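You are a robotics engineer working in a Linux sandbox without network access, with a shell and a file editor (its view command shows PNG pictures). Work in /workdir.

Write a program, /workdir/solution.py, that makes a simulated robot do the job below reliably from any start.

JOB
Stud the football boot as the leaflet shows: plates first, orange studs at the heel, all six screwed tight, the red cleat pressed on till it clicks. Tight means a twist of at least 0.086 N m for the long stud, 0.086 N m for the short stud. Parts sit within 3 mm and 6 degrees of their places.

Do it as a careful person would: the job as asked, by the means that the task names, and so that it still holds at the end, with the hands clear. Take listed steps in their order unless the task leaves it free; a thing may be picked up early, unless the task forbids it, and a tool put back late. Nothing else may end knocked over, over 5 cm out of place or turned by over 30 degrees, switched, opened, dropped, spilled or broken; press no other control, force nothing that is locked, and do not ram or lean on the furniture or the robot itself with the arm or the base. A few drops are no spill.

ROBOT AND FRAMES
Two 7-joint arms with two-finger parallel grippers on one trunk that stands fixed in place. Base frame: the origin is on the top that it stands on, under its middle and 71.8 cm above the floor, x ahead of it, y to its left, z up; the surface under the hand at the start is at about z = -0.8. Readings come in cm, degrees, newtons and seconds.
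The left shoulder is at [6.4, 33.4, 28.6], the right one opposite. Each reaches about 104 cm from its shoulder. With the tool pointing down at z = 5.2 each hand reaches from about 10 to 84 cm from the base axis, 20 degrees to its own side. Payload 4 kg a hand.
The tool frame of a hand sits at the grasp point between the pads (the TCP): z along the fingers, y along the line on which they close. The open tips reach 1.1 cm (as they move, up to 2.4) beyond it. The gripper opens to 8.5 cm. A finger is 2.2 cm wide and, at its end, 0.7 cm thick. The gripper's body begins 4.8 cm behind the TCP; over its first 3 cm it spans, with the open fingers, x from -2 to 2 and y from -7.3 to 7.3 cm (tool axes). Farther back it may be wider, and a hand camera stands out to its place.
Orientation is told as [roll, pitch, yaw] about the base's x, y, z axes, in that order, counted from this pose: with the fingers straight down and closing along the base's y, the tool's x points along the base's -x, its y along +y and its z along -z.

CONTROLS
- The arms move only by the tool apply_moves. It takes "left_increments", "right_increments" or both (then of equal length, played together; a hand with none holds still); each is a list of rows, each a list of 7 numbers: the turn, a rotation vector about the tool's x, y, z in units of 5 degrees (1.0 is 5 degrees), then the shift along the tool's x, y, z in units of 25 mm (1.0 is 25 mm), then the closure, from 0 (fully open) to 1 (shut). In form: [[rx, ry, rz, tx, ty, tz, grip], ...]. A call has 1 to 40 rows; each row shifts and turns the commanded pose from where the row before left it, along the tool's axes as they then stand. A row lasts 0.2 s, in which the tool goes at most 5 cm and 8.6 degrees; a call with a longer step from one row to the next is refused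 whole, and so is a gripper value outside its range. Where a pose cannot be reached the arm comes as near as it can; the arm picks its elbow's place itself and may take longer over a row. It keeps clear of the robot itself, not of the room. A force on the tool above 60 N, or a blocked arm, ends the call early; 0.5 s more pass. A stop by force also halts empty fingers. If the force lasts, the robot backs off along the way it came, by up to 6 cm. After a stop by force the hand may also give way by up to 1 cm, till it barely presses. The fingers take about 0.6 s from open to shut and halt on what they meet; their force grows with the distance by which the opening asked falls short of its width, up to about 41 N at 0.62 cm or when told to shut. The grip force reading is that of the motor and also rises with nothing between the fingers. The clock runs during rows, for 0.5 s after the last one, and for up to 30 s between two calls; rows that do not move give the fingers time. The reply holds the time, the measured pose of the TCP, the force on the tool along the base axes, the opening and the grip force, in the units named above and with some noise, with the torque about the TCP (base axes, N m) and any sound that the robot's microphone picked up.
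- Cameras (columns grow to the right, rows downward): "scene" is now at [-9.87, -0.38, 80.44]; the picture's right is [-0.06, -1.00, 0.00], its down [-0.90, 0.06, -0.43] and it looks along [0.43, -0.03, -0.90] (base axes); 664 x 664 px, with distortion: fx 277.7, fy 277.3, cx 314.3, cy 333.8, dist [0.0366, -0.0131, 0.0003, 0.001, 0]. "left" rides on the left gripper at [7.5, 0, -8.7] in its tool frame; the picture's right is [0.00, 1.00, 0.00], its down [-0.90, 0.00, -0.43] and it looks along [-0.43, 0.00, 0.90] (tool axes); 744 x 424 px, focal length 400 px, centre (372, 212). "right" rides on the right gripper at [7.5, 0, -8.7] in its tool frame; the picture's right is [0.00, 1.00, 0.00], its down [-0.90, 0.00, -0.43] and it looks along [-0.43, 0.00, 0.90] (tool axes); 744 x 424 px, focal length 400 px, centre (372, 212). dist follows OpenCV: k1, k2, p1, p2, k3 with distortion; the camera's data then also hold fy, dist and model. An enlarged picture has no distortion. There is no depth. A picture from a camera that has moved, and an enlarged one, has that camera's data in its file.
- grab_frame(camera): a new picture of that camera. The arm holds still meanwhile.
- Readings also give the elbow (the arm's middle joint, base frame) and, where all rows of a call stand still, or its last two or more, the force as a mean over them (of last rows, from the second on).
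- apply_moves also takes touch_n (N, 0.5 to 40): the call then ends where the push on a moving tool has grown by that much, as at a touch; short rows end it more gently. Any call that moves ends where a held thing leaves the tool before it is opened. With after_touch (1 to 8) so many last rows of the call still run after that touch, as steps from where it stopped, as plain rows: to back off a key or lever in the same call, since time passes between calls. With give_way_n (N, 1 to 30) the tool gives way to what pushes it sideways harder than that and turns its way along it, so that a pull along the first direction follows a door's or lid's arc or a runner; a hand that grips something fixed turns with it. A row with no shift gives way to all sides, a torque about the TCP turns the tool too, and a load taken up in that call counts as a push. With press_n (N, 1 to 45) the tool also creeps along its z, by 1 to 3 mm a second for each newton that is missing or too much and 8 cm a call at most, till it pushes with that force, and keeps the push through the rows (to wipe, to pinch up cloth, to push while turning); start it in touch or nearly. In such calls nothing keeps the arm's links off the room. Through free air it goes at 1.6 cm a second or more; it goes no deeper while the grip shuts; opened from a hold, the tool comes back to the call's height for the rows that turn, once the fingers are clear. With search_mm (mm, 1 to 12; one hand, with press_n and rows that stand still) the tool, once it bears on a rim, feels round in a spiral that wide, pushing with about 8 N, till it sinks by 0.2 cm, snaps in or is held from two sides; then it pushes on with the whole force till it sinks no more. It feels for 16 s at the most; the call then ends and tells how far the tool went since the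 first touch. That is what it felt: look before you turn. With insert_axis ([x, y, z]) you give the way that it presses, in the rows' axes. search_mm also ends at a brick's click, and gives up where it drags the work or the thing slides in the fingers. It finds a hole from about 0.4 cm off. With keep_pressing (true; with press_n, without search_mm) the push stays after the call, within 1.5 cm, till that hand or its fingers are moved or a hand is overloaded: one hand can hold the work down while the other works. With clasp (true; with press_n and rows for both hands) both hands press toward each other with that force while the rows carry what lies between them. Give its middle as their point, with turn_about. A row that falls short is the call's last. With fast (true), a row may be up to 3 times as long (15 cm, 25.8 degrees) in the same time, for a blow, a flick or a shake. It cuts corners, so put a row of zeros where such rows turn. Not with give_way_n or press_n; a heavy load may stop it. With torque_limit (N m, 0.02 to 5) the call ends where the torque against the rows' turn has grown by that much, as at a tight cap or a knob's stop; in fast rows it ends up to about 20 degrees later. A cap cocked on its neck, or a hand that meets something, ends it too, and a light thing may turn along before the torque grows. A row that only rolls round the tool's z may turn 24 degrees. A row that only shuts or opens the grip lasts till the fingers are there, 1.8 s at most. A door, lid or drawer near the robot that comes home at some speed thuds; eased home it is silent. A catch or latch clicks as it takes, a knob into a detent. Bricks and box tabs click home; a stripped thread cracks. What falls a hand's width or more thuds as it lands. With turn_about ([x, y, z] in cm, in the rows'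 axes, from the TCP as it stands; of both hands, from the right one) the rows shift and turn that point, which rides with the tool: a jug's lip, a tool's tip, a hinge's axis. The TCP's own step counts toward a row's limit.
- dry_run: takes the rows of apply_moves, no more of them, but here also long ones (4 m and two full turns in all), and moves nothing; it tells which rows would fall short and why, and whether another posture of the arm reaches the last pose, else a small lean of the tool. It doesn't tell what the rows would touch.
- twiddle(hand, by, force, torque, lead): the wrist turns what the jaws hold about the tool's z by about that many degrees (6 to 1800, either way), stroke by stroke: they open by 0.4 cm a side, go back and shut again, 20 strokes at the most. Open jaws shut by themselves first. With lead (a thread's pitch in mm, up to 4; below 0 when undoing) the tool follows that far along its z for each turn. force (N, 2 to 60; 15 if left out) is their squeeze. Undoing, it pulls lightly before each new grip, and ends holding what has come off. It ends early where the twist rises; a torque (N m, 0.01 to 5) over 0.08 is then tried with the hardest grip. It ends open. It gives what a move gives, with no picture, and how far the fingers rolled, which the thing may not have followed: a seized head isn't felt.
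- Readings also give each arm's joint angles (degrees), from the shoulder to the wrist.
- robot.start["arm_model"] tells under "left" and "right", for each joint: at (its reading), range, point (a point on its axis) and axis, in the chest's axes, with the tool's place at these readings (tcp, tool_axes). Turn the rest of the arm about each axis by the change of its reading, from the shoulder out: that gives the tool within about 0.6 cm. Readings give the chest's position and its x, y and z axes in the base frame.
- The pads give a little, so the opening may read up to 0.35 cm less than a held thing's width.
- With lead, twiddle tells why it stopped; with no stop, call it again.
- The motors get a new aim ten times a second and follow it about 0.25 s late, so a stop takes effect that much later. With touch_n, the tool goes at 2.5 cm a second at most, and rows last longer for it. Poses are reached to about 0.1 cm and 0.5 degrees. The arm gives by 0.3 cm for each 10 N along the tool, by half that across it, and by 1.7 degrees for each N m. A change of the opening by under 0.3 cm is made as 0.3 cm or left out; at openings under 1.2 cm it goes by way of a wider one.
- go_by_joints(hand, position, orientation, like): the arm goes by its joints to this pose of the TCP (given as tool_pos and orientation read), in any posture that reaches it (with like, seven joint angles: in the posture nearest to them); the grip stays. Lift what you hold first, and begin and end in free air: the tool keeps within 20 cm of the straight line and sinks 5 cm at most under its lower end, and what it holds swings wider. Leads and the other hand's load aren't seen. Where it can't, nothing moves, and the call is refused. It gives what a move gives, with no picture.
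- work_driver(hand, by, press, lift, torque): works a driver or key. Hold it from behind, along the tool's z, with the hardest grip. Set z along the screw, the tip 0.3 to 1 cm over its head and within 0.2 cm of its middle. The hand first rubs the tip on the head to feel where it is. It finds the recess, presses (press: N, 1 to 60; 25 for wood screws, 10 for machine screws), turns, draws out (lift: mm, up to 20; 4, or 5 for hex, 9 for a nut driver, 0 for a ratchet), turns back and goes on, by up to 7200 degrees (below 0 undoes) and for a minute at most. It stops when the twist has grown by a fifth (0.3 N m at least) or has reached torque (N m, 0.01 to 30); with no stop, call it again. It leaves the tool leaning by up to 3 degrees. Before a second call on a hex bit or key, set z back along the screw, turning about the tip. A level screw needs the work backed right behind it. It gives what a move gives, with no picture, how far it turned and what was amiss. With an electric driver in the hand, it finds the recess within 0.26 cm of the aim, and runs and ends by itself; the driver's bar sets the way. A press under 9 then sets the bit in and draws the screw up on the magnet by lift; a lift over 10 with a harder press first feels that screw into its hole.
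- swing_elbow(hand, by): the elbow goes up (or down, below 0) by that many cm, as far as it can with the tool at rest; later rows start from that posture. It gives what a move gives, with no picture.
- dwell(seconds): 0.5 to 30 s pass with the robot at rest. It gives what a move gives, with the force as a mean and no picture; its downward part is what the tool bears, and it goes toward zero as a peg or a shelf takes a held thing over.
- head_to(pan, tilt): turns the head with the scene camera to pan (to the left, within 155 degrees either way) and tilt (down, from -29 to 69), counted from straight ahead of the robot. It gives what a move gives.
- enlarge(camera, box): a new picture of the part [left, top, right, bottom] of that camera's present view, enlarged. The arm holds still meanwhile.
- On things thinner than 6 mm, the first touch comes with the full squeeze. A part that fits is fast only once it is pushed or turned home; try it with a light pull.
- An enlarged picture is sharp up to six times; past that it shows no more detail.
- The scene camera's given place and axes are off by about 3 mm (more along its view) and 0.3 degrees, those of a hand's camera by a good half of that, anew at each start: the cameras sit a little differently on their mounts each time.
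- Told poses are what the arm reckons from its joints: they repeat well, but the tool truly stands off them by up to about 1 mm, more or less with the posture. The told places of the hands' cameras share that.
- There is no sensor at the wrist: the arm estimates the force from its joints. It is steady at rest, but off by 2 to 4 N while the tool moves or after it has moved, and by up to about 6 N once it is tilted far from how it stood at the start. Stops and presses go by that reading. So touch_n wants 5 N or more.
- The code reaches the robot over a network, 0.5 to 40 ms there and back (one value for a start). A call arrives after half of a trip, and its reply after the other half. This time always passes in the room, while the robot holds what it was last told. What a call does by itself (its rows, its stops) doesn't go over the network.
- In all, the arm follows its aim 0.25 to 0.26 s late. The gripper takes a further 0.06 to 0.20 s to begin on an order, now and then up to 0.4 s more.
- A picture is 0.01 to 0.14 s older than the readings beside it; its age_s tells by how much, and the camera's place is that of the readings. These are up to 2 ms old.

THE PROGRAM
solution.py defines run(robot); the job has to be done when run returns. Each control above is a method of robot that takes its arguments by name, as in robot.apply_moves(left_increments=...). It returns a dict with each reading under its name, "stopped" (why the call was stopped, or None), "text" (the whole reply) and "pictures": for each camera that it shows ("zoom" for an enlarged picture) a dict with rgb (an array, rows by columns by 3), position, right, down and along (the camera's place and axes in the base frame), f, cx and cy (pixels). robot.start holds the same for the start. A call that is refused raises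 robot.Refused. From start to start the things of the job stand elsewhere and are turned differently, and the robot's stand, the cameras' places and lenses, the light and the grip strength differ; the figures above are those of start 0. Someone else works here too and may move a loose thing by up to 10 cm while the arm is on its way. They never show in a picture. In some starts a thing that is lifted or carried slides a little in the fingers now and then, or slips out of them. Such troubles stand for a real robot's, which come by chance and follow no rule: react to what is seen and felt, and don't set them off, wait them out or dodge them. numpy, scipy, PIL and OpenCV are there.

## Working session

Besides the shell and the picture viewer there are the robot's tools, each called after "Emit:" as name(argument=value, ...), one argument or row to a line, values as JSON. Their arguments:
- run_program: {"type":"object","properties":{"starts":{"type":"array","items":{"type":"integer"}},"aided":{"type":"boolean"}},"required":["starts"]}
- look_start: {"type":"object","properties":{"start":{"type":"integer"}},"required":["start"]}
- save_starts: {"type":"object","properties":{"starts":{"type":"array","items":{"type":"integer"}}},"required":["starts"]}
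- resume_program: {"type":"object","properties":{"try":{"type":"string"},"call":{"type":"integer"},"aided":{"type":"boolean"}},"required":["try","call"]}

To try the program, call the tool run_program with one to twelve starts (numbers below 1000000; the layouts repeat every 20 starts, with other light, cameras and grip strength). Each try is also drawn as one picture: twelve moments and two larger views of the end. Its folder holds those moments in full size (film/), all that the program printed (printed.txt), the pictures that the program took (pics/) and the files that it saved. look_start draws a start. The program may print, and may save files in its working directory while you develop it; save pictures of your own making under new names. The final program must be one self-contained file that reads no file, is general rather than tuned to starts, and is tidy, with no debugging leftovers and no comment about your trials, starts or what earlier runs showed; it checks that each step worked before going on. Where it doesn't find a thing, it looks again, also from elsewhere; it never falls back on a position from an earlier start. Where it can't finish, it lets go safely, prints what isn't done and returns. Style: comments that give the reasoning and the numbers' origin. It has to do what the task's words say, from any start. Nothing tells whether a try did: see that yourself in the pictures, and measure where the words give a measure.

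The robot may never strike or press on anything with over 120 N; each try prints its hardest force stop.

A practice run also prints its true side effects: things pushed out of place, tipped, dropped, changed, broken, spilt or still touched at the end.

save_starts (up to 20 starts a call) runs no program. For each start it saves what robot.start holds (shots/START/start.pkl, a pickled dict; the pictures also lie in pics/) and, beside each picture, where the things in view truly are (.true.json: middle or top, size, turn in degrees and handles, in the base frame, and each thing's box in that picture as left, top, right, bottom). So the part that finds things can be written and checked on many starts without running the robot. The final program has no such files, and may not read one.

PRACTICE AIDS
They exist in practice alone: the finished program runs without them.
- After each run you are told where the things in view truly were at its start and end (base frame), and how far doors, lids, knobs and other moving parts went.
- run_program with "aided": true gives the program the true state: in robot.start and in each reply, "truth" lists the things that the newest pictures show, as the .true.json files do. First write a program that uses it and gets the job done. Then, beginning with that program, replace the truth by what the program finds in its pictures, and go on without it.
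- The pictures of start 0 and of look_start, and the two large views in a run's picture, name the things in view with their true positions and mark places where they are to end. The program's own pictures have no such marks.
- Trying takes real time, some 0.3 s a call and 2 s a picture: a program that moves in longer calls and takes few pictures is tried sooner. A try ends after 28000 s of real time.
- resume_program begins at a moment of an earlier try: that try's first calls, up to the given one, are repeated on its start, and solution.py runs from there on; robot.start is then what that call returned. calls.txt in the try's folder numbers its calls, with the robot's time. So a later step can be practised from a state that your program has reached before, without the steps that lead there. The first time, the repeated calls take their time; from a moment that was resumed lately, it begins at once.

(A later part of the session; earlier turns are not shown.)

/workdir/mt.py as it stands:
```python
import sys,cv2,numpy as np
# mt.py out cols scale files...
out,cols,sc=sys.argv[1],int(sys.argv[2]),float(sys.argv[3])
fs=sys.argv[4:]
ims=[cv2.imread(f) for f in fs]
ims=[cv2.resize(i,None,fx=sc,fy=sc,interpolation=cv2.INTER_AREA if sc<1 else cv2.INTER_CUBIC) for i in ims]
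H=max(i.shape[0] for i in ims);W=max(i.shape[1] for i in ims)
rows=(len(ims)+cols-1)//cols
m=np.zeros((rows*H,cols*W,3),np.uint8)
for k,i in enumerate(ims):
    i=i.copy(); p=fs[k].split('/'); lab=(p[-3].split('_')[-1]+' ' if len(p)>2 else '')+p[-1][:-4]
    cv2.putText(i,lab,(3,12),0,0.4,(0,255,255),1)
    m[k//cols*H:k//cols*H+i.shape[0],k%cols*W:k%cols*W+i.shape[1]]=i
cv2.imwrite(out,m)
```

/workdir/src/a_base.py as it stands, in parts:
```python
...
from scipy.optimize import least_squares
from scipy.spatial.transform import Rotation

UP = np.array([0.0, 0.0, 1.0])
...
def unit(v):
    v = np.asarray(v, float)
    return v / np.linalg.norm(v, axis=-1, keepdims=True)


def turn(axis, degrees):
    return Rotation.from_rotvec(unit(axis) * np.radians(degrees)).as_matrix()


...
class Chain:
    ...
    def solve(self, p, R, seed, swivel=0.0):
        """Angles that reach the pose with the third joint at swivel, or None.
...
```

```bash
cd /workdir; D=$(ls -d runs/* | tail -1); echo $D; ls $D; cut -c1-330 $D/printed.txt | head -50; grep fail $D/printed.txt
```

```text
runs/004_start0
calls.txt
film
film.png
log.pkl
pics
printed.txt
solution.py
travel [32. 33. 30.][ -0.  -5.   0. 113.  -0.  72. 150.] 3.8 left [31.98, 32.94, 30.0] [-0.2, -0.2, 29.8] F [0.5, 0.9, -1.8] T [0.06, 0.09, -0.09] gap 8.53 0.1 q [0.9, -5.7, 1.2, 113.3, 0.0, 72.2, 150.4] None []
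travel [25.  8. 45.][ 28.   4.   0. 140.  67. -74. -78.] 13.1 right [25.01, 7.98, 45.03] [-89.7, 44.7, -179.8] F [2.9, 3.0, -1.8] T [0.38, 0.03, 0.5] gap 8.53 0.1 q [30.2, 4.0, 2.8, 139.9, 67.3, -74.2, -78.3] None []
move [25.  8. 45.] 15.5 right [25.01, 7.98, 45.03] [-89.7, 44.7, -179.8] F [3.0, 2.8, -1.6] T [0.36, 0.03, 0.51] gap 2.16 0.1 q [30.2, 4.0, 2.8, 139.9, 67.3, -74.2, -78.3] None ["right joints allow a turn about the tool's z of: [90.0, -250.0]"]
travel [25.  8. 45.][  28.    4.    0.  140.   67.  -74. -168.] 20.8 right [24.98, 7.98, 45.02] [-90.2, -45.1, -179.8] F [1.3, 2.6, -1.7] T [0.29, -0.01, 0.43] gap 2.16 0.2 q [26.7, 4.5, -0.9, 140.0, 67.0, -74.5, -167.5] None []
move [25.  8. 45.] 23.1 right [24.97, 7.98, 45.03] [-90.2, -45.6, -179.8] F [1.1, 2.5, -1.7] T [0.26, -0.05, 0.35] gap 8.53 0.1 q [26.7, 4.5, -0.9, 140.0, 66.9, -74.5, -167.9] None ["right joints allow a turn about the tool's z of: [0.0, -340.0]"]
move [25.  8. 45.] 25.9 right [24.97, 7.98, 45.03] [-90.2, -45.6, -179.8] F [1.0, 2.3, -1.8] T [0.28, -0.05, 0.32] gap 2.95 0.0 q [26.7, 4.5, -0.9, 140.0, 66.9, -74.5, -167.9] None ["right joints allow a turn about the tool's z of: [0.0, -340.0]"]
move [25.  8. 45.] 27.9 right [24.97, 7.98, 45.03] [-90.2, -45.6, -179.8] F [1.1, 2.4, -1.7] T [0.26, -0.05, 0.36] gap 1.68 0.1 q [26.7, 4.5, -0.9, 140.0, 66.9, -74.5, -167.9] None ["right joints allow a turn about the tool's z of: [0.0, -340.0]"]
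travel [24.5  0.4 27.3][ 61.  12.   0.  99.  -0.  69. 116.] 42.9 right [24.5, 0.42, 27.24] [-0.1, 0.1, -3.3] F [-0.1, 1.0, -0.8] T [-0.11, 0.04, -0.14] gap 1.68 0.1 q [58.5, 12.5, -2.9, 99.0, 0.6, 68.7, 115.2] None []
move [24.5  0.4 27.3] 44.8 right [24.5, 0.42, 27.24] [-0.1, 0.1, -2.9] F [-0.5, 0.7, -0.8] T [-0.04, -0.04, -0.1] gap 7.71 0.0 q [58.4, 12.5, -2.9, 99.0, 0.6, 68.7, 115.6] None ["right joints allow a turn about the tool's z of: [340.0, -60.0]"]
move [24.5  0.4 27.3] 46.7 right [24.49, 0.4, 27.27] [-0.1, 0.1, -2.8] F [-0.2, 0.9, -1.3] T [-0.09, -0.01, -0.05] gap 5.92 0.0 q [58.4, 12.4, -3.0, 99.0, 0.6, 68.8, 115.6] None ["right joints allow a turn about the tool's z of: [340.0, -60.0]"]
move [24.5  0.4 27.3] 48.5 right [24.49, 0.4, 27.26] [-0.1, 0.1, -2.8] F [-0.3, 0.9, -1.1] T [-0.08, -0.01, -0.07] gap 4.24 0.1 q [58.4, 12.4, -3.0, 99.0, 0.6, 68.8, 115.6] None ["right joints allow a turn about the tool's z of: [340.0, -60.0]"]
move [24.5  0.4 27.3] 50.2 right [24.49, 0.4, 27.26] [-0.1, 0.1, -2.8] F [-0.5, 0.9, -1.3] T [-0.1, -0.07, -0.05] gap 3.44 0.0 q [58.4, 12.4, -3.0, 99.0, 0.6, 68.7, 115.6] None ["right joints allow a turn about the tool's z of: [340.0, -60.0]"]
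move [24.5  0.4 27.3] 52.0 right [24.49, 0.4, 27.25] [-0.1, 0.1, -2.8] F [-0.3, 0.7, -1.1] T [-0.07, -0.03, -0.05] gap 2.52 0.1 q [58.4, 12.4, -3.0, 99.0, 0.6, 68.7, 115.6] None ["right joints allow a turn about the tool's z of: [340.0, -60.0]"]
move [24.5  0.4 27.3] 53.7 right [24.49, 0.4, 27.25] [-0.1, 0.1, -2.8] F [-0.3, 1.0, -1.3] T [-0.11, -0.03, -0.05] gap 1.72 0.1 q [58.4, 12.4, -3.0, 99.0, 0.6, 68.7, 115.6] None ["right joints allow a turn about the tool's z of: [340.0, -60.0]"]
move [24.5  0.4 27.3] 55.4 right [24.49, 0.4, 27.25] [-0.1, 0.1, -2.8] F [-0.5, 0.9, -1.2] T [-0.09, -0.04, -0.05] gap 1.32 0.0 q [58.4, 12.4, -3.0, 99.0, 0.6, 68.7, 115.6] None ["right joints allow a turn about the tool's z of: [340.0, -60.0]"]
move [24.5  0.4 27.3] 57.2 right [24.49, 0.4, 27.24] [-0.1, 0.1, -2.8] F [-0.5, 0.8, -1.1] T [-0.08, -0.06, -0.05] gap 0.84 0.0 q [58.4, 12.5, -3.0, 99.0, 0.6, 68.7, 115.6] None ["right joints allow a turn about the tool's z of: [340.0, -60.0]"]
move [24.5  0.4 27.3] 58.9 right [24.49, 0.4, 27.24] [-0.1, 0.1, -2.8] F [-0.6, 0.8, -1.3] T [-0.07, -0.06, -0.06] gap 0.0 33.4 q [58.4, 12.5, -3.0, 99.0, 0.6, 68.7, 115.6] None ["right joints allow a turn about the tool's z of: [340.0, -60.0]"]
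move [24.5  0.4 27.3] 60.6 right [24.48, 0.38, 27.27] [-0.1, 0.1, -2.8] F [-0.9, 1.0, -1.5] T [-0.19, -0.04, -0.04] gap 0.8 0.0 q [58.4, 12.4, -3.0, 99.0, 0.7, 68.8, 115.6] None ["right joints allow a turn about the tool's z of: [340.0, -60.0]"]
move [24.5  0.4 27.3] 62.4 right [24.48, 0.38, 27.26] [-0.1, 0.1, -2.8] F [-1.1, 1.2, -1.3] T [-0.22, -0.05, -0.05] gap 1.68 0.0 q [58.4, 12.4, -3.0, 99.0, 0.7, 68.8, 115.6] None ["right joints allow a turn about the tool's z of: [340.0, -60.0]"]
move [24.5  0.4 27.3] 64.1 right [24.48, 0.38, 27.26] [-0.1, 0.1, -2.8] F [-1.1, 1.1, -1.4] T [-0.2, -0.05, -0.05] gap 2.6 0.1 q [58.4, 12.4, -3.0, 99.0, 0.7, 68.8, 115.6] None ["right joints allow a turn about the tool's z of: [340.0, -60.0]"]
move [24.5  0.4 27.3] 66.1 right [24.48, 0.38, 27.26] [-0.1, 0.1, -2.8] F [-1.1, 1.0, -1.3] T [-0.18, -0.04, -0.06] gap 8.53 0.1 q [58.4, 12.4, -3.0, 99.0, 0.7, 68.8, 115.6] None ["right joints allow a turn about the tool's z of: [340.0, -60.0]"]
travel [24.5  0.4 23.3][ 61.  15.   0. 104.  -0.  61. 116.] 67.2 right [24.51, 0.4, 23.32] [-0.2, 0.1, -2.9] F [0.4, 1.6, -0.7] T [-0.26, 0.01, -0.06] gap 8.53 0.0 q [60.7, 14.7, -0.1, 103.8, 0.0, 61.7, 116.4] None []
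move [24.5  0.4 23.3] 68.5 right [24.51, 0.4, 23.3] [-0.1, 0.1, -2.8] F [0.5, 1.5, -0.5] T [-0.24, 0.02, -0.05] gap 8.53 0.0 q [60.7, 14.7, -0.1, 103.9, 0.0, 61.6, 116.4] None ["right joints allow a turn about the tool's z of: [340.0, -130.0]"]
taken dict_keys(['stopped', 'text', 'taken', 'truth', 'pictures'])
travel [24.5  0.4 27.3][61. 12.  0. 99. -0. 69. 26.] 73.8 right [24.5, 0.36, 27.28] [-0.1, 0.2, -92.7] F [-0.7, 1.0, -1.9] T [-0.32, -0.19, -0.05] gap 8.53 0.0 q [61.3, 12.1, 0.8, 99.3, -0.4, 68.5, 26.9] None []
move [24.5  0.4 27.3] 75.2 right [24.5, 0.36, 27.28] [-0.1, 0.2, -92.7] F [-0.7, 0.9, -2.0] T [-0.31, -0.18, -0.06] gap 8.53 0.0 q [61.3, 12.1, 0.8, 99.3, -0.4, 68.5, 26.9] None ["right joints allow a turn about the tool's z of: [210.0, -160.0]"]
taken dict_keys(['stopped', 'text', 'taken', 'truth', 'pictures'])
travel [24.5  0.4 23.3][ 61.  15.   0. 104.  -0.  61. -64.] 80.4 right [24.46, 0.4, 23.3] [0.2, 0.0, 176.9] F [0.2, 0.4, -1.0] T [-0.01, 0.01, -0.02] gap 8.53 0.1 q [61.2, 14.7, 0.4, 103.9, 0.0, 61.6, -64.0] None []
move [24.5  0.4 23.3] 81.8 right [24.47, 0.4, 23.32] [0.2, 0.0, 176.9] F [0.2, 0.3, -0.9] T [0.03, 0.02, -0.04] gap 8.53 0.1 q [61.2, 14.7, 0.4, 103.9, 0.0, 61.6, -63.9] None ["right joints allow a turn about the tool's z of: [120.0, -310.0]"]
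taken dict_keys(['stopped', 'text', 'taken', 'truth', 'pictures'])
travel [24.5  0.4 27.3][  61.   12.    0.   99.   -0.   69. -134.] 86.0 right [24.47, 0.46, 27.29] [-0.2, -0.2, 107.2] F [0.1, 1.0, -2.3] T [-0.19, 0.01, -0.17] gap 8.53 0.0 q [61.5, 12.0, 0.8, 99.4, -0.2, 68.3, -133.5] None []
move [24.5  0.4 27.3] 87.4 right [24.48, 0.45, 27.27] [-0.2, -0.2, 107.2] F [0.2, 0.9, -2.3] T [-0.17, 0.01, -0.17] gap 8.53 0.1 q [61.5, 12.1, 0.8, 99.4, -0.2, 68.3, -133.4] None ["right joints allow a turn about the tool's z of: [40.0, -360.0]"]
taken dict_keys(['stopped', 'text', 'taken', 'truth', 'pictures'])
travel [26.44  8.81 18.3 ][ 64.  28.   0.  94.  -0.  58. 113.] 100.5 right [26.44, 8.8, 18.27] [-0.1, 0.0, -3.2] F [-0.5, 1.2, -0.1] T [-0.17, -0.12, -0.05] gap 8.53 0.0 q [61.6, 28.2, -3.3, 93.5, 1.9, 58.5, 111.4] None []
move [26.44  8.81 18.3 ] 101.8 right [26.44, 8.8, 18.27] [-0.1, 0.0, -3.2] F [-0.6, 1.1, -0.3] T [-0.16, -0.13, -0.05] gap 8.53 0.1 q [61.6, 28.2, -3.3, 93.5, 1.9, 58.5, 111.3] None ["right joints allow a turn about the tool's z of: [330.0, -120.0]"]
travel [24.87  7.39 18.3 ][65. 26.  0. 98. -0. 57. 22.] 107.1 right [24.91, 7.41, 18.36] [-0.2, 0.2, -92.7] F [0.4, 1.5, -0.9] T [-0.21, 0.02, -0.02] gap 8.53 0.1 q [64.1, 25.8, -0.7, 97.4, 0.0, 56.8, 22.6] None []
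move [24.87  7.39 18.3 ] 108.5 right [24.91, 7.4, 18.34] [-0.2, 0.1, -92.7] F [0.1, 1.5, -0.9] T [-0.2, -0.01, -0.02] gap 8.53 0.1 q [64.1, 25.8, -0.7, 97.4, 0.0, 56.8, 22.6] None ["right joints allow a turn about the tool's z of: [240.0, -210.0]"]
travel [23.45  8.97 18.3 ][ 67.  27.   0.  96.  -0.  57. -70.] 113.8 right [23.46, 8.97, 18.26] [-0.2, -0.1, 177.2] F [0.4, 1.5, -0.4] T [-0.29, -0.08, -0.03] gap 8.53 0.1 q [67.3, 26.7, 0.3, 95.9, -0.3, 57.2, -69.7] None []
move [23.45  8.97 18.3 ] 115.2 right [23.46, 8.97, 18.26] [-0.2, -0.1, 177.2] F [0.2, 1.6, -0.4] T [-0.31, -0.09, -0.05] gap 8.53 0.1 q [67.3, 26.7, 0.3, 95.9, -0.3, 57.2, -69.7] None ["right joints allow a turn about the tool's z of: [140.0, -300.0]"]
travel [26.    0.32 18.3 ][ 59.  19.   0. 108.  -0.  53. 118.] 125.4 right [26.0, 0.36, 18.28] [0.1, -0.1, -3.3] F [0.1, 2.2, -1.3] T [-0.38, -0.03, 0.08] gap 8.53 0.0 q [56.4, 19.3, -3.2, 108.0, 1.4, 52.6, 116.4] None []
move [26.    0.32 18.3 ] 126.7 right [26.0, 0.36, 18.28] [0.0, -0.1, -3.3] F [0.2, 2.1, -1.3] T [-0.37, -0.04, 0.09] gap 8.53 0.0 q [56.4, 19.4, -3.2, 108.0, 1.4, 52.6, 116.4] None ["right joints allow a turn about the tool's z of: [340.0, -130.0]"]
travel [24.42 -1.1  18.3 ][ 60.  17.   0. 112.  -0.  51.  27.] 132.0 right [24.41, -1.05, 18.28] [-0.2, 0.1, -93.1] F [0.5, 1.7, -1.4] T [-0.35, 0.02, 0.02] gap 8.53 0.1 q [59.8, 16.9, 0.2, 111.6, -0.3, 51.4, 27.4] None []
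move [24.42 -1.1  18.3 ] 133.4 right [24.42, -1.05, 18.27] [-0.2, 0.1, -93.1] F [0.6, 1.9, -1.6] T [-0.38, 0.04, 0.01] gap 8.53 0.0 q [59.8, 17.0, 0.2, 111.6, -0.3, 51.4, 27.4] None ["right joints allow a turn about the tool's z of: [250.0, -220.0]"]
travel [23.    0.48 18.3 ][ 63.  18.   0. 110.  -0.  52. -66.] 138.8 right [22.94, 0.43, 18.28] [-0.1, 0.0, 177.1] F [0.2, 0.5, -1.2] T [-0.18, 0.02, 0.03] gap 8.53 0.0 q [63.7, 17.6, 1.0, 110.7, -0.4, 51.7, -65.4] None []
move [23.    0.48 18.3 ] 140.1 right [22.95, 0.43, 18.29] [-0.1, 0.0, 177.1] F [0.3, 0.3, -1.2] T [-0.15, 0.03, 0.03] gap 8.53 0.0 q [63.7, 17.6, 1.0, 110.6, -0.4, 51.7, -65.4] None ["right joints allow a turn about the tool's z of: [150.0, -310.0]"]
travel [25.63 -6.67 18.3 ][ 53.  12.   0. 118.   0.  49. 124.] 150.4 right [25.67, -6.63, 18.32] [0.2, 0.1, -3.2] F [-1.1, 1.9, 0.2] T [-0.26, -0.19, -0.04] gap 8.53 0.0 q [52.1, 12.3, -1.0, 118.3, 0.0, 49.3, 123.8] None []
move [25.63 -6.67 18.3 ] 151.8 right [25.67, -6.63, 18.32] [0.2, 0.1, -3.2] F [-1.1, 1.9, 0.0] T [-0.25, -0.19, -0.04] gap 8.53 0.0 q [52.1, 12.3, -0.9, 118.3, 0.0, 49.3, 123.8] None ["right joints allow a turn about the tool's z of: [350.0, -60.0]"]
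travel [24.06 -8.09 18.3 ][ 54.  10.   0. 122.  -0.  49.  33.] 157.1 right [24.05, -8.02, 18.34] [0.0, 0.1, -93.1] F [-0.8, 1.3, 0.0] T [-0.23, -0.11, 0.02] gap 8.53 0.1 q [52.9, 9.8, -1.0, 121.5, 0.2, 48.6, 32.9] None []
move [24.06 -8.09 18.3 ] 158.5 right [24.05, -8.03, 18.33] [0.0, 0.1, -93.1] F [-0.7, 1.3, -0.1] T [-0.23, -0.12, 0.01] gap 8.53 0.0 q [52.9, 9.8, -1.0, 121.5, 0.2, 48.6, 32.9] None ["right joints allow a turn about the tool's z of: [220.0, -150.0]"]
travel [22.64 -6.51 18.3 ][ 58.  10.   0. 121.  -0.  49. -61.] 163.9 right [22.62, -6.49, 18.31] [0.1, -0.2, 176.9] F [0.1, 2.3, -1.1] T [-0.34, -0.04, -0.04] gap 8.53 0.1 q [59.2, 10.5, 1.8, 120.7, -0.5, 49.0, -60.1] None []
fail AttributeError("'NoneType' object has no attribute 'tolist'")
fail AttributeError("'NoneType' object has no attribute 'tolist'")
fail AttributeError("'NoneType' object has no attribute 'tolist'")
fail AttributeError("'NoneType' object has no attribute 'tolist'")
fail AttributeError("'NoneType' object has no attribute 'tolist'")
```

```bash
cd /workdir; D=runs/004_start0; python3 -c "
import pickle
L=pickle.load(open('$D/log.pkl','rb'))['log']
for i,l in enumerate(L): print(i,l['tag'],l['p'],[ (t['centre'],t['yaw']) for t in l['truth'] if t['name']=='football boot'])
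" | tail -18; cut -c1-200 $D/printed.txt | sed -n 56,72p; P=$D/pics; F=($P/0[0-9][0-9]_zoom.png); python3 mt.py pics/a.png 2 1 ${F[@]:0:4};  python3 mt.py pics/b.png 3 0.85 ${F[@]:4:30}
```

```text
15 bootz [24.05 -8.03 18.33] [([24.5, 0.4, 7.2], -93.0)]
16 bootz [22.63 -6.5  18.3 ] [([24.5, 0.4, 7.2], -93.0)]
17 fingers [24.54  0.43 20.28] [([24.5, 0.4, 7.2], -93.0)]
18 fingers [24.54  0.43 20.28] [([24.5, 0.4, 7.2], -93.0)]
19 fingers [24.54  0.43 20.28] [([24.5, 0.4, 7.2], -93.0)]
20 long stud [ 33.43 -38.86   7.57] [([24.5, 0.4, 7.2], -93.0)]
21 short stud [ 31.02 -24.02   8.06] [([24.5, 0.4, 7.2], -93.0)]
22 short stud [ 27.   -20.81   7.23] [([24.8, 1.9, 7.2], -94.0)]
23 centre cleat [ 40.5  -26.27   8.18] [([25.6, 1.7, 7.2], -88.0)]
24 centre cleat [ 36.93 -22.22   7.21] [([25.6, 1.7, 7.2], -88.0)]
25 black [27.23 20.53 16.92] [([25.6, 1.7, 7.2], -88.0)]
26 black [27.88 27.06 15.01] [([25.6, 1.7, 7.2], -88.0)]
27 black [24.45 18.47 16.49] [([25.6, 1.7, 7.2], -88.0)]
28 blue [31.41 29.06 16.94] [([25.6, 1.7, 7.2], -88.0)]
29 blue [32.09 35.6  15.01] [([25.6, 1.7, 7.2], -88.0)]
30 blue [28.67 26.94 16.51] [([25.6, 1.7, 7.2], -88.0)]
31 green [21.48 28.12 16.85] [([25.6, 1.7, 7.2], -88.0)]
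32 green [22.24 34.69 15.02] [([25.6, 1.7, 7.2], -88.0)]
travel [ 32. -25.  25.][ 17.  -1.   0. 119.  -0.  62. 143.] 183.8 right [32.01, -25.1, 24.96] [0.1, -0.1, -20.0] F [0.0, 1.3, 0.1] T [-0.22, 0.0, -0.02] gap 3.0 0.1 q [27.6, -1.2, 10.8, 119.1, 0.3, 61
move [ 32. -25.  25.] 186.0 right [32.02, -25.05, 24.95] [0.0, -0.1, -20.0] F [-0.1, 1.3, 0.4] T [-0.18, -0.01, 0.0] gap 8.53 0.1 q [27.7, -1.1, 10.7, 119.1, 0.3, 61.9, 142.9] None ["right joints allo
travel [ 33.42 -38.89   7.56][-29.  32. -20. 121.  11.  44. 161.] 189.2 right [33.43, -38.86, 7.54] [0.0, 15.1, -19.8] F [-1.0, 2.2, -1.3] T [-0.29, -0.08, 0.08] gap 8.53 0.1 q [-29.7, 32.2, -21.4, 12
move [ 33.42 -38.89   7.56] 190.6 right [33.43, -38.86, 7.57] [0.0, 15.1, -19.8] F [-1.1, 2.2, -1.5] T [-0.3, -0.08, 0.08] gap 8.53 0.1 q [-29.7, 32.1, -21.4, 120.8, 12.3, 44.6, 160.1] None ["right jo
fail AttributeError("'NoneType' object has no attribute 'tolist'")
fail AttributeError("'NoneType' object has no attribute 'tolist'")
travel [ 31.02 -24.09   8.06][ 10.  27.   0. 127. -12.  40. 159.] 193.2 right [31.04, -24.01, 8.08] [-0.2, 15.2, -20.0] F [-1.4, 1.3, 0.0] T [-0.24, -0.28, -0.1] gap 8.53 0.0 q [10.4, 27.1, -0.3, 126.
move [ 31.02 -24.09   8.06] 194.5 right [31.02, -24.02, 8.06] [-0.2, 15.2, -20.0] F [-1.4, 1.3, 0.0] T [-0.24, -0.28, -0.1] gap 8.53 0.1 q [10.3, 27.1, -0.4, 126.3, -11.4, 40.4, 159.0] None ["right jo
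fail AttributeError("'NoneType' object has no attribute 'tolist'")
travel [ 27.41 -20.05   7.12][ 62.  32.   0. 134.  42.  39.  19.] 202.4 right [27.0, -20.81, 7.23] [0.7, -28.2, -57.9] F [-5.9, -13.8, 4.7] T [1.16, -0.19, 1.46] gap 8.53 0.0 q [61.7, 29.6, -0.2, 137.
move [ 27.41 -20.05   7.12] 203.7 right [27.0, -20.81, 7.23] [0.7, -28.2, -57.9] F [-5.8, -13.8, 4.9] T [1.17, -0.16, 1.45] gap 8.53 0.1 q [61.7, 29.6, -0.2, 137.8, 45.4, 35.9, 17.9] None ["right join
travel [ 40.52 -26.29   8.16][  5.  34.   0. 110.  -8.  50. 161.] 211.6 right [40.51, -26.28, 8.18] [0.0, 15.2, -20.0] F [-0.4, 1.9, -1.1] T [-0.2, -0.01, -0.02] gap 8.53 0.1 q [4.9, 34.3, -0.4, 109.3
move [ 40.52 -26.29   8.16] 213.0 right [40.5, -26.27, 8.18] [0.0, 15.2, -20.0] F [-0.5, 2.0, -1.1] T [-0.21, -0.02, -0.01] gap 8.53 0.1 q [4.9, 34.3, -0.4, 109.3, -8.0, 50.5, 160.5] None ["right join
fail AttributeError("'NoneType' object has no attribute 'tolist'")
travel [ 36.91 -22.25   7.22][ 46.  33.   0. 127.  49.  39.  30.] 220.4 right [36.93, -22.2, 7.21] [-0.1, -29.8, -59.8] F [0.2, 2.0, -2.2] T [-0.48, -0.01, -0.19] gap 8.53 0.2 q [45.1, 33.3, -1.0, 127
move [ 36.91 -22.25   7.22] 221.7 right [36.93, -22.22, 7.21] [-0.2, -29.8, -59.8] F [0.2, 1.9, -2.4] T [-0.47, -0.02, -0.19] gap 8.53 0.2 q [45.0, 33.3, -1.0, 127.3, 49.4, 39.7, 30.0] None ["right jo
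travel [ 32. -33.  30.][ -0.  -5.   0. 113.   0.  72. 150.] 228.5 right [31.96, -32.98, 29.99] [0.0, 0.1, -29.8] F [-0.3, 2.2, -1.6] T [-0.31, -0.2, 0.08] gap 8.53 0.1 q [0.0, -5.3, 0.3, 113.0, 0.0, 7
```

View /workdir/pics/a.png

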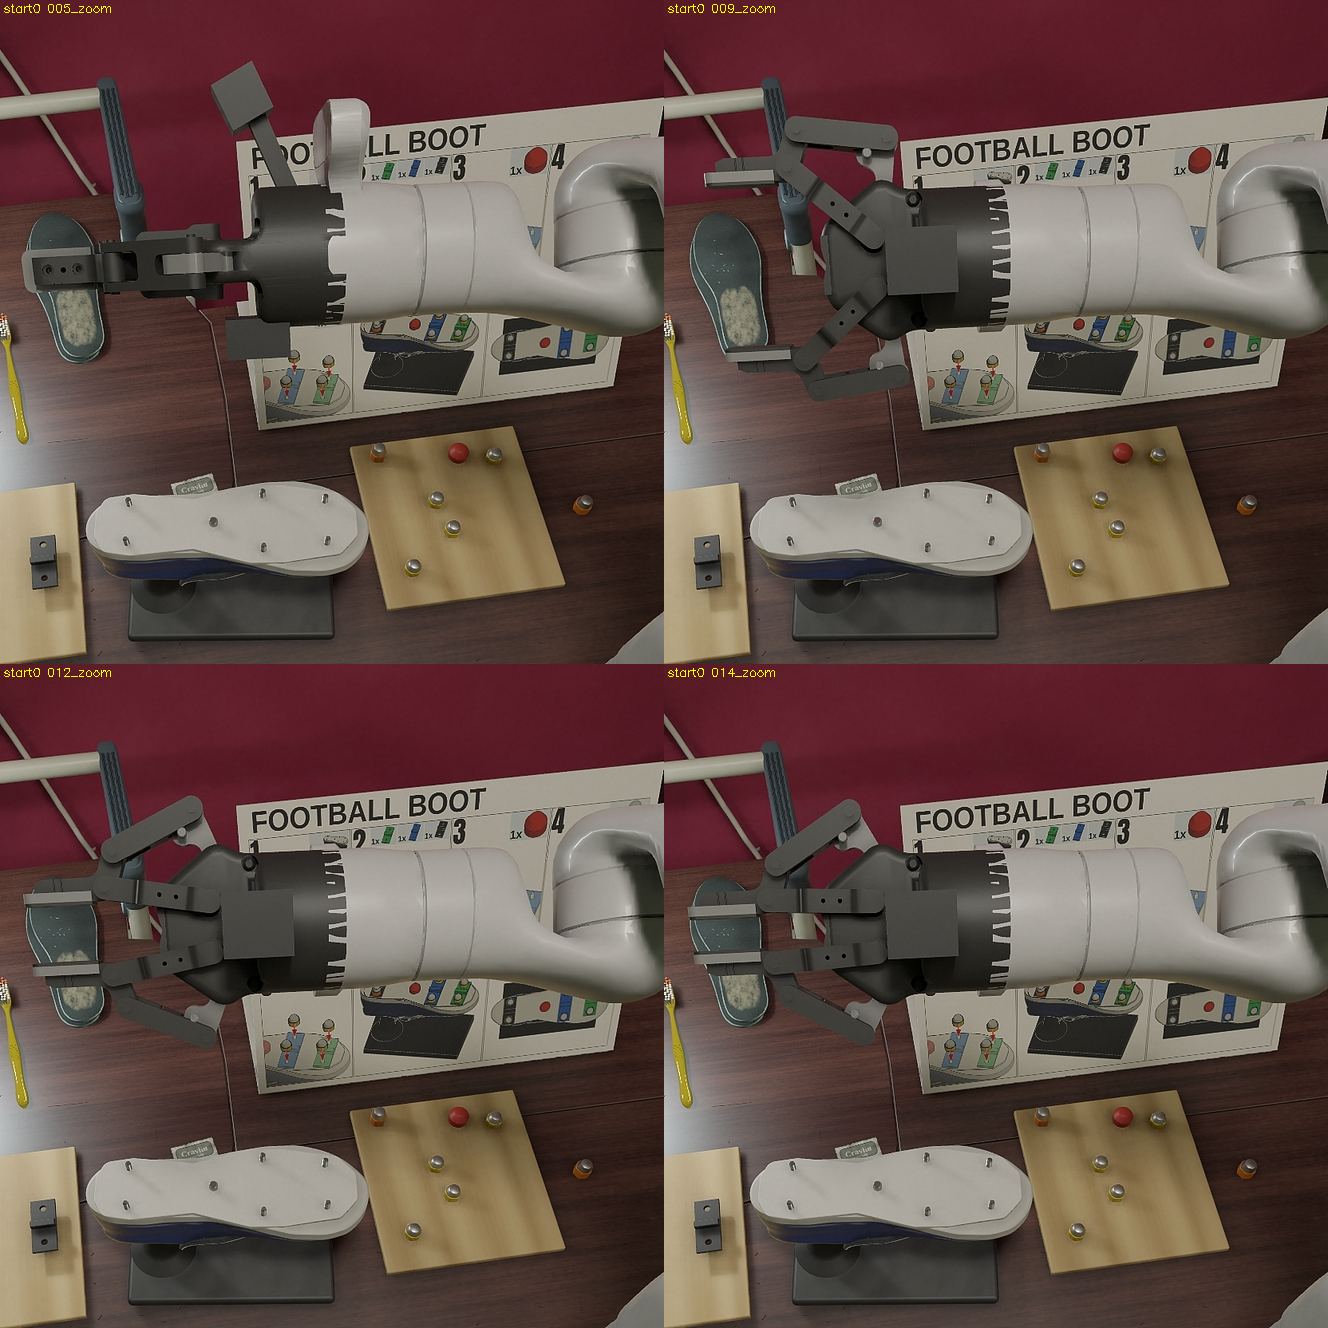

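View /workdir/pics/b.png

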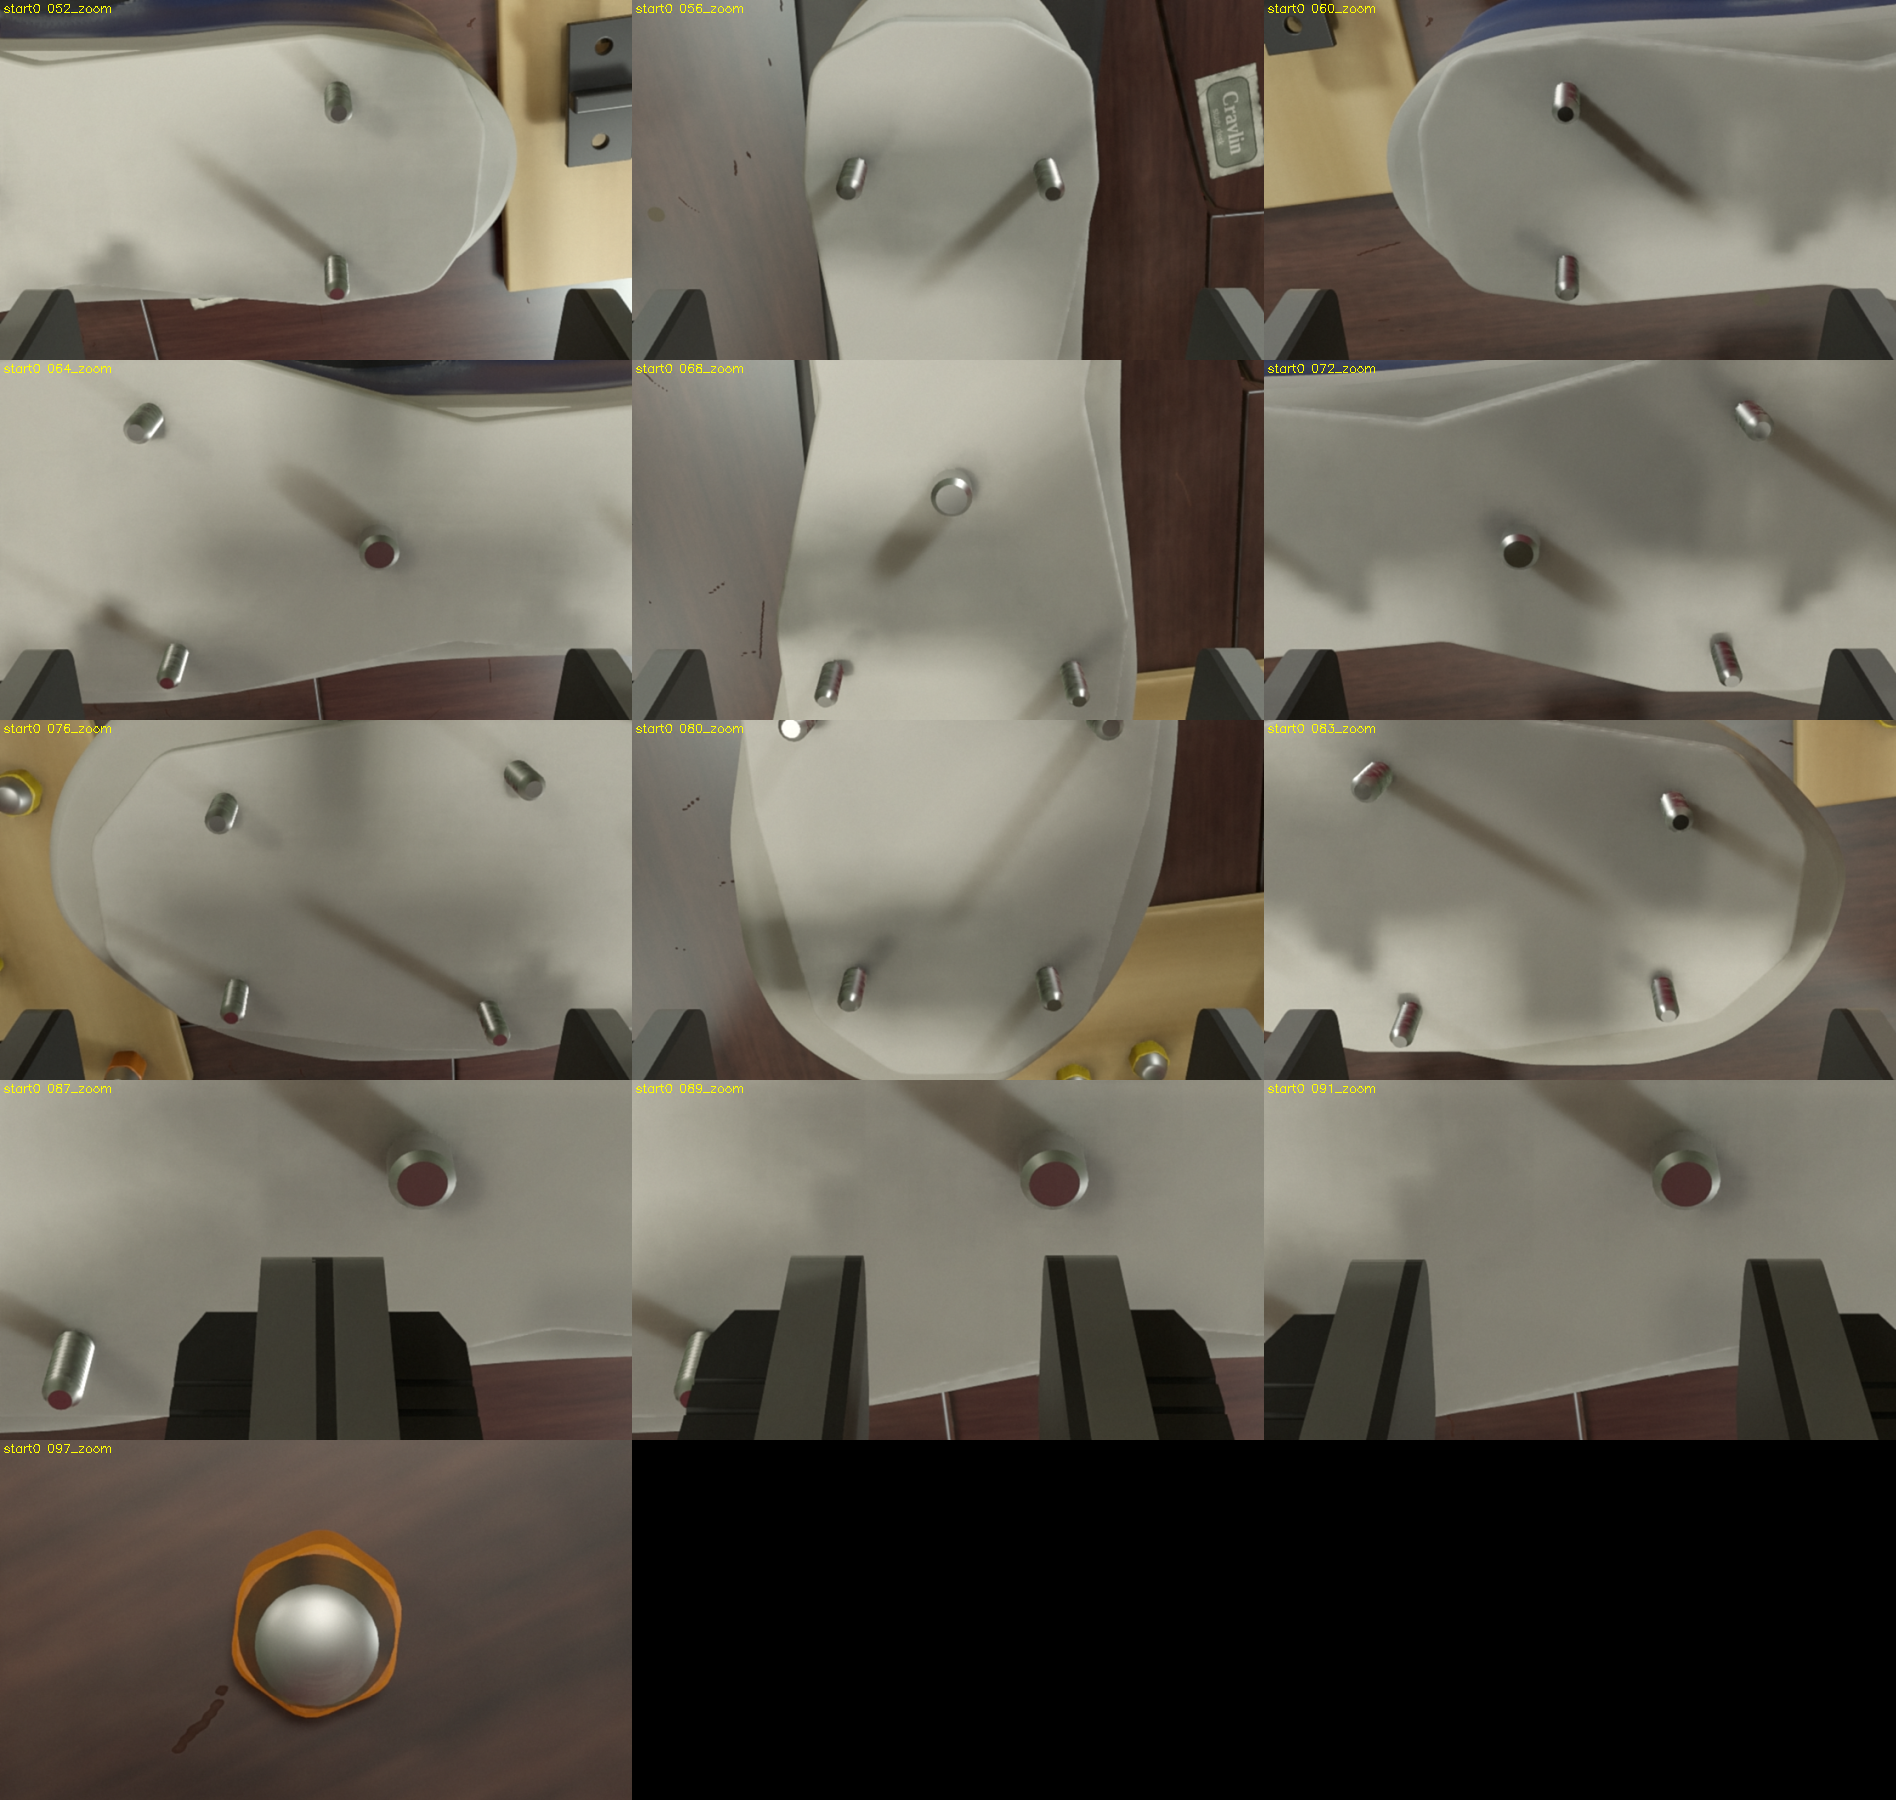

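```bash
cd /workdir; sed -i 's/^from scipy.spatial.transform import Rotation/from scipy.spatial import ConvexHull\nfrom scipy.spatial.transform import Rotation/' src/a_base.py; P=runs/004_start0/pics;  python3 mt.py pics/b.png 3 0.8 $(ls $P/1[0-9][0-9]_zoom.png | head -12)
cat > t2.py <<'E'
exec(open('src/a_base.py').read())
import pickle
np.set_printoptions(precision=3,suppress=True,linewidth=200)
L=pickle.load(open('runs/004_start0/log.pkl','rb'))['log']
def ray(i,u,v):
    p=L[i]['pic'];return p['position'],unit(p['along']+p['right']*(u-p['cx'])/p['f']+p['down']*(v-p['cy'])/p['f'])
def tri(obs):
    A=0;b=0
    for i,u,v in obs:
        c,d=ray(i,(u%632.4)/.85,(v%360.4)/.85);M=np.eye(3)-np.outer(d,d);A=A+M;b=b+M@c
    return np.linalg.solve(A,b)
for o in ([(8,339,113),(9,848,191),(10,1567,292)],[(8,337,293),(9,1053,193),(10,1566,114)],[(11,379,554),(12,951,499),(13,1518,554)],[(11,136,431),(12,825,701),(13,1733,680),(14,532,787),(16,1401,1040)],[(11,168,682),(12,1079,700),(13,1763,429),(14,500,1040),(16,1365,789)],[(14,218,823),(15,849,1003),(16,1668,1014)],[(14,231,1017),(15,1054,1003),(16,1681,821)]):
    p=tri(o);print(p,turn(UP,93)@(p-[24.5,.4,0]))
E
python3 t2.py
```

```text
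[23.087  9.315 15.751] [-8.829 -1.878 15.751]
[26.897  9.118 15.791] [-8.831  1.938 15.791]
[24.585  1.614 15.229] [-1.217  0.021 15.229]
[21.697 -2.647 15.638] [ 3.189 -2.64  15.638]
[27.032 -2.904 15.664] [ 3.167  2.701 15.664]
[22.036 -8.219 15.674] [ 8.737 -2.01  15.674]
[26.152 -8.434 15.705] [ 8.736  2.112 15.705]
```

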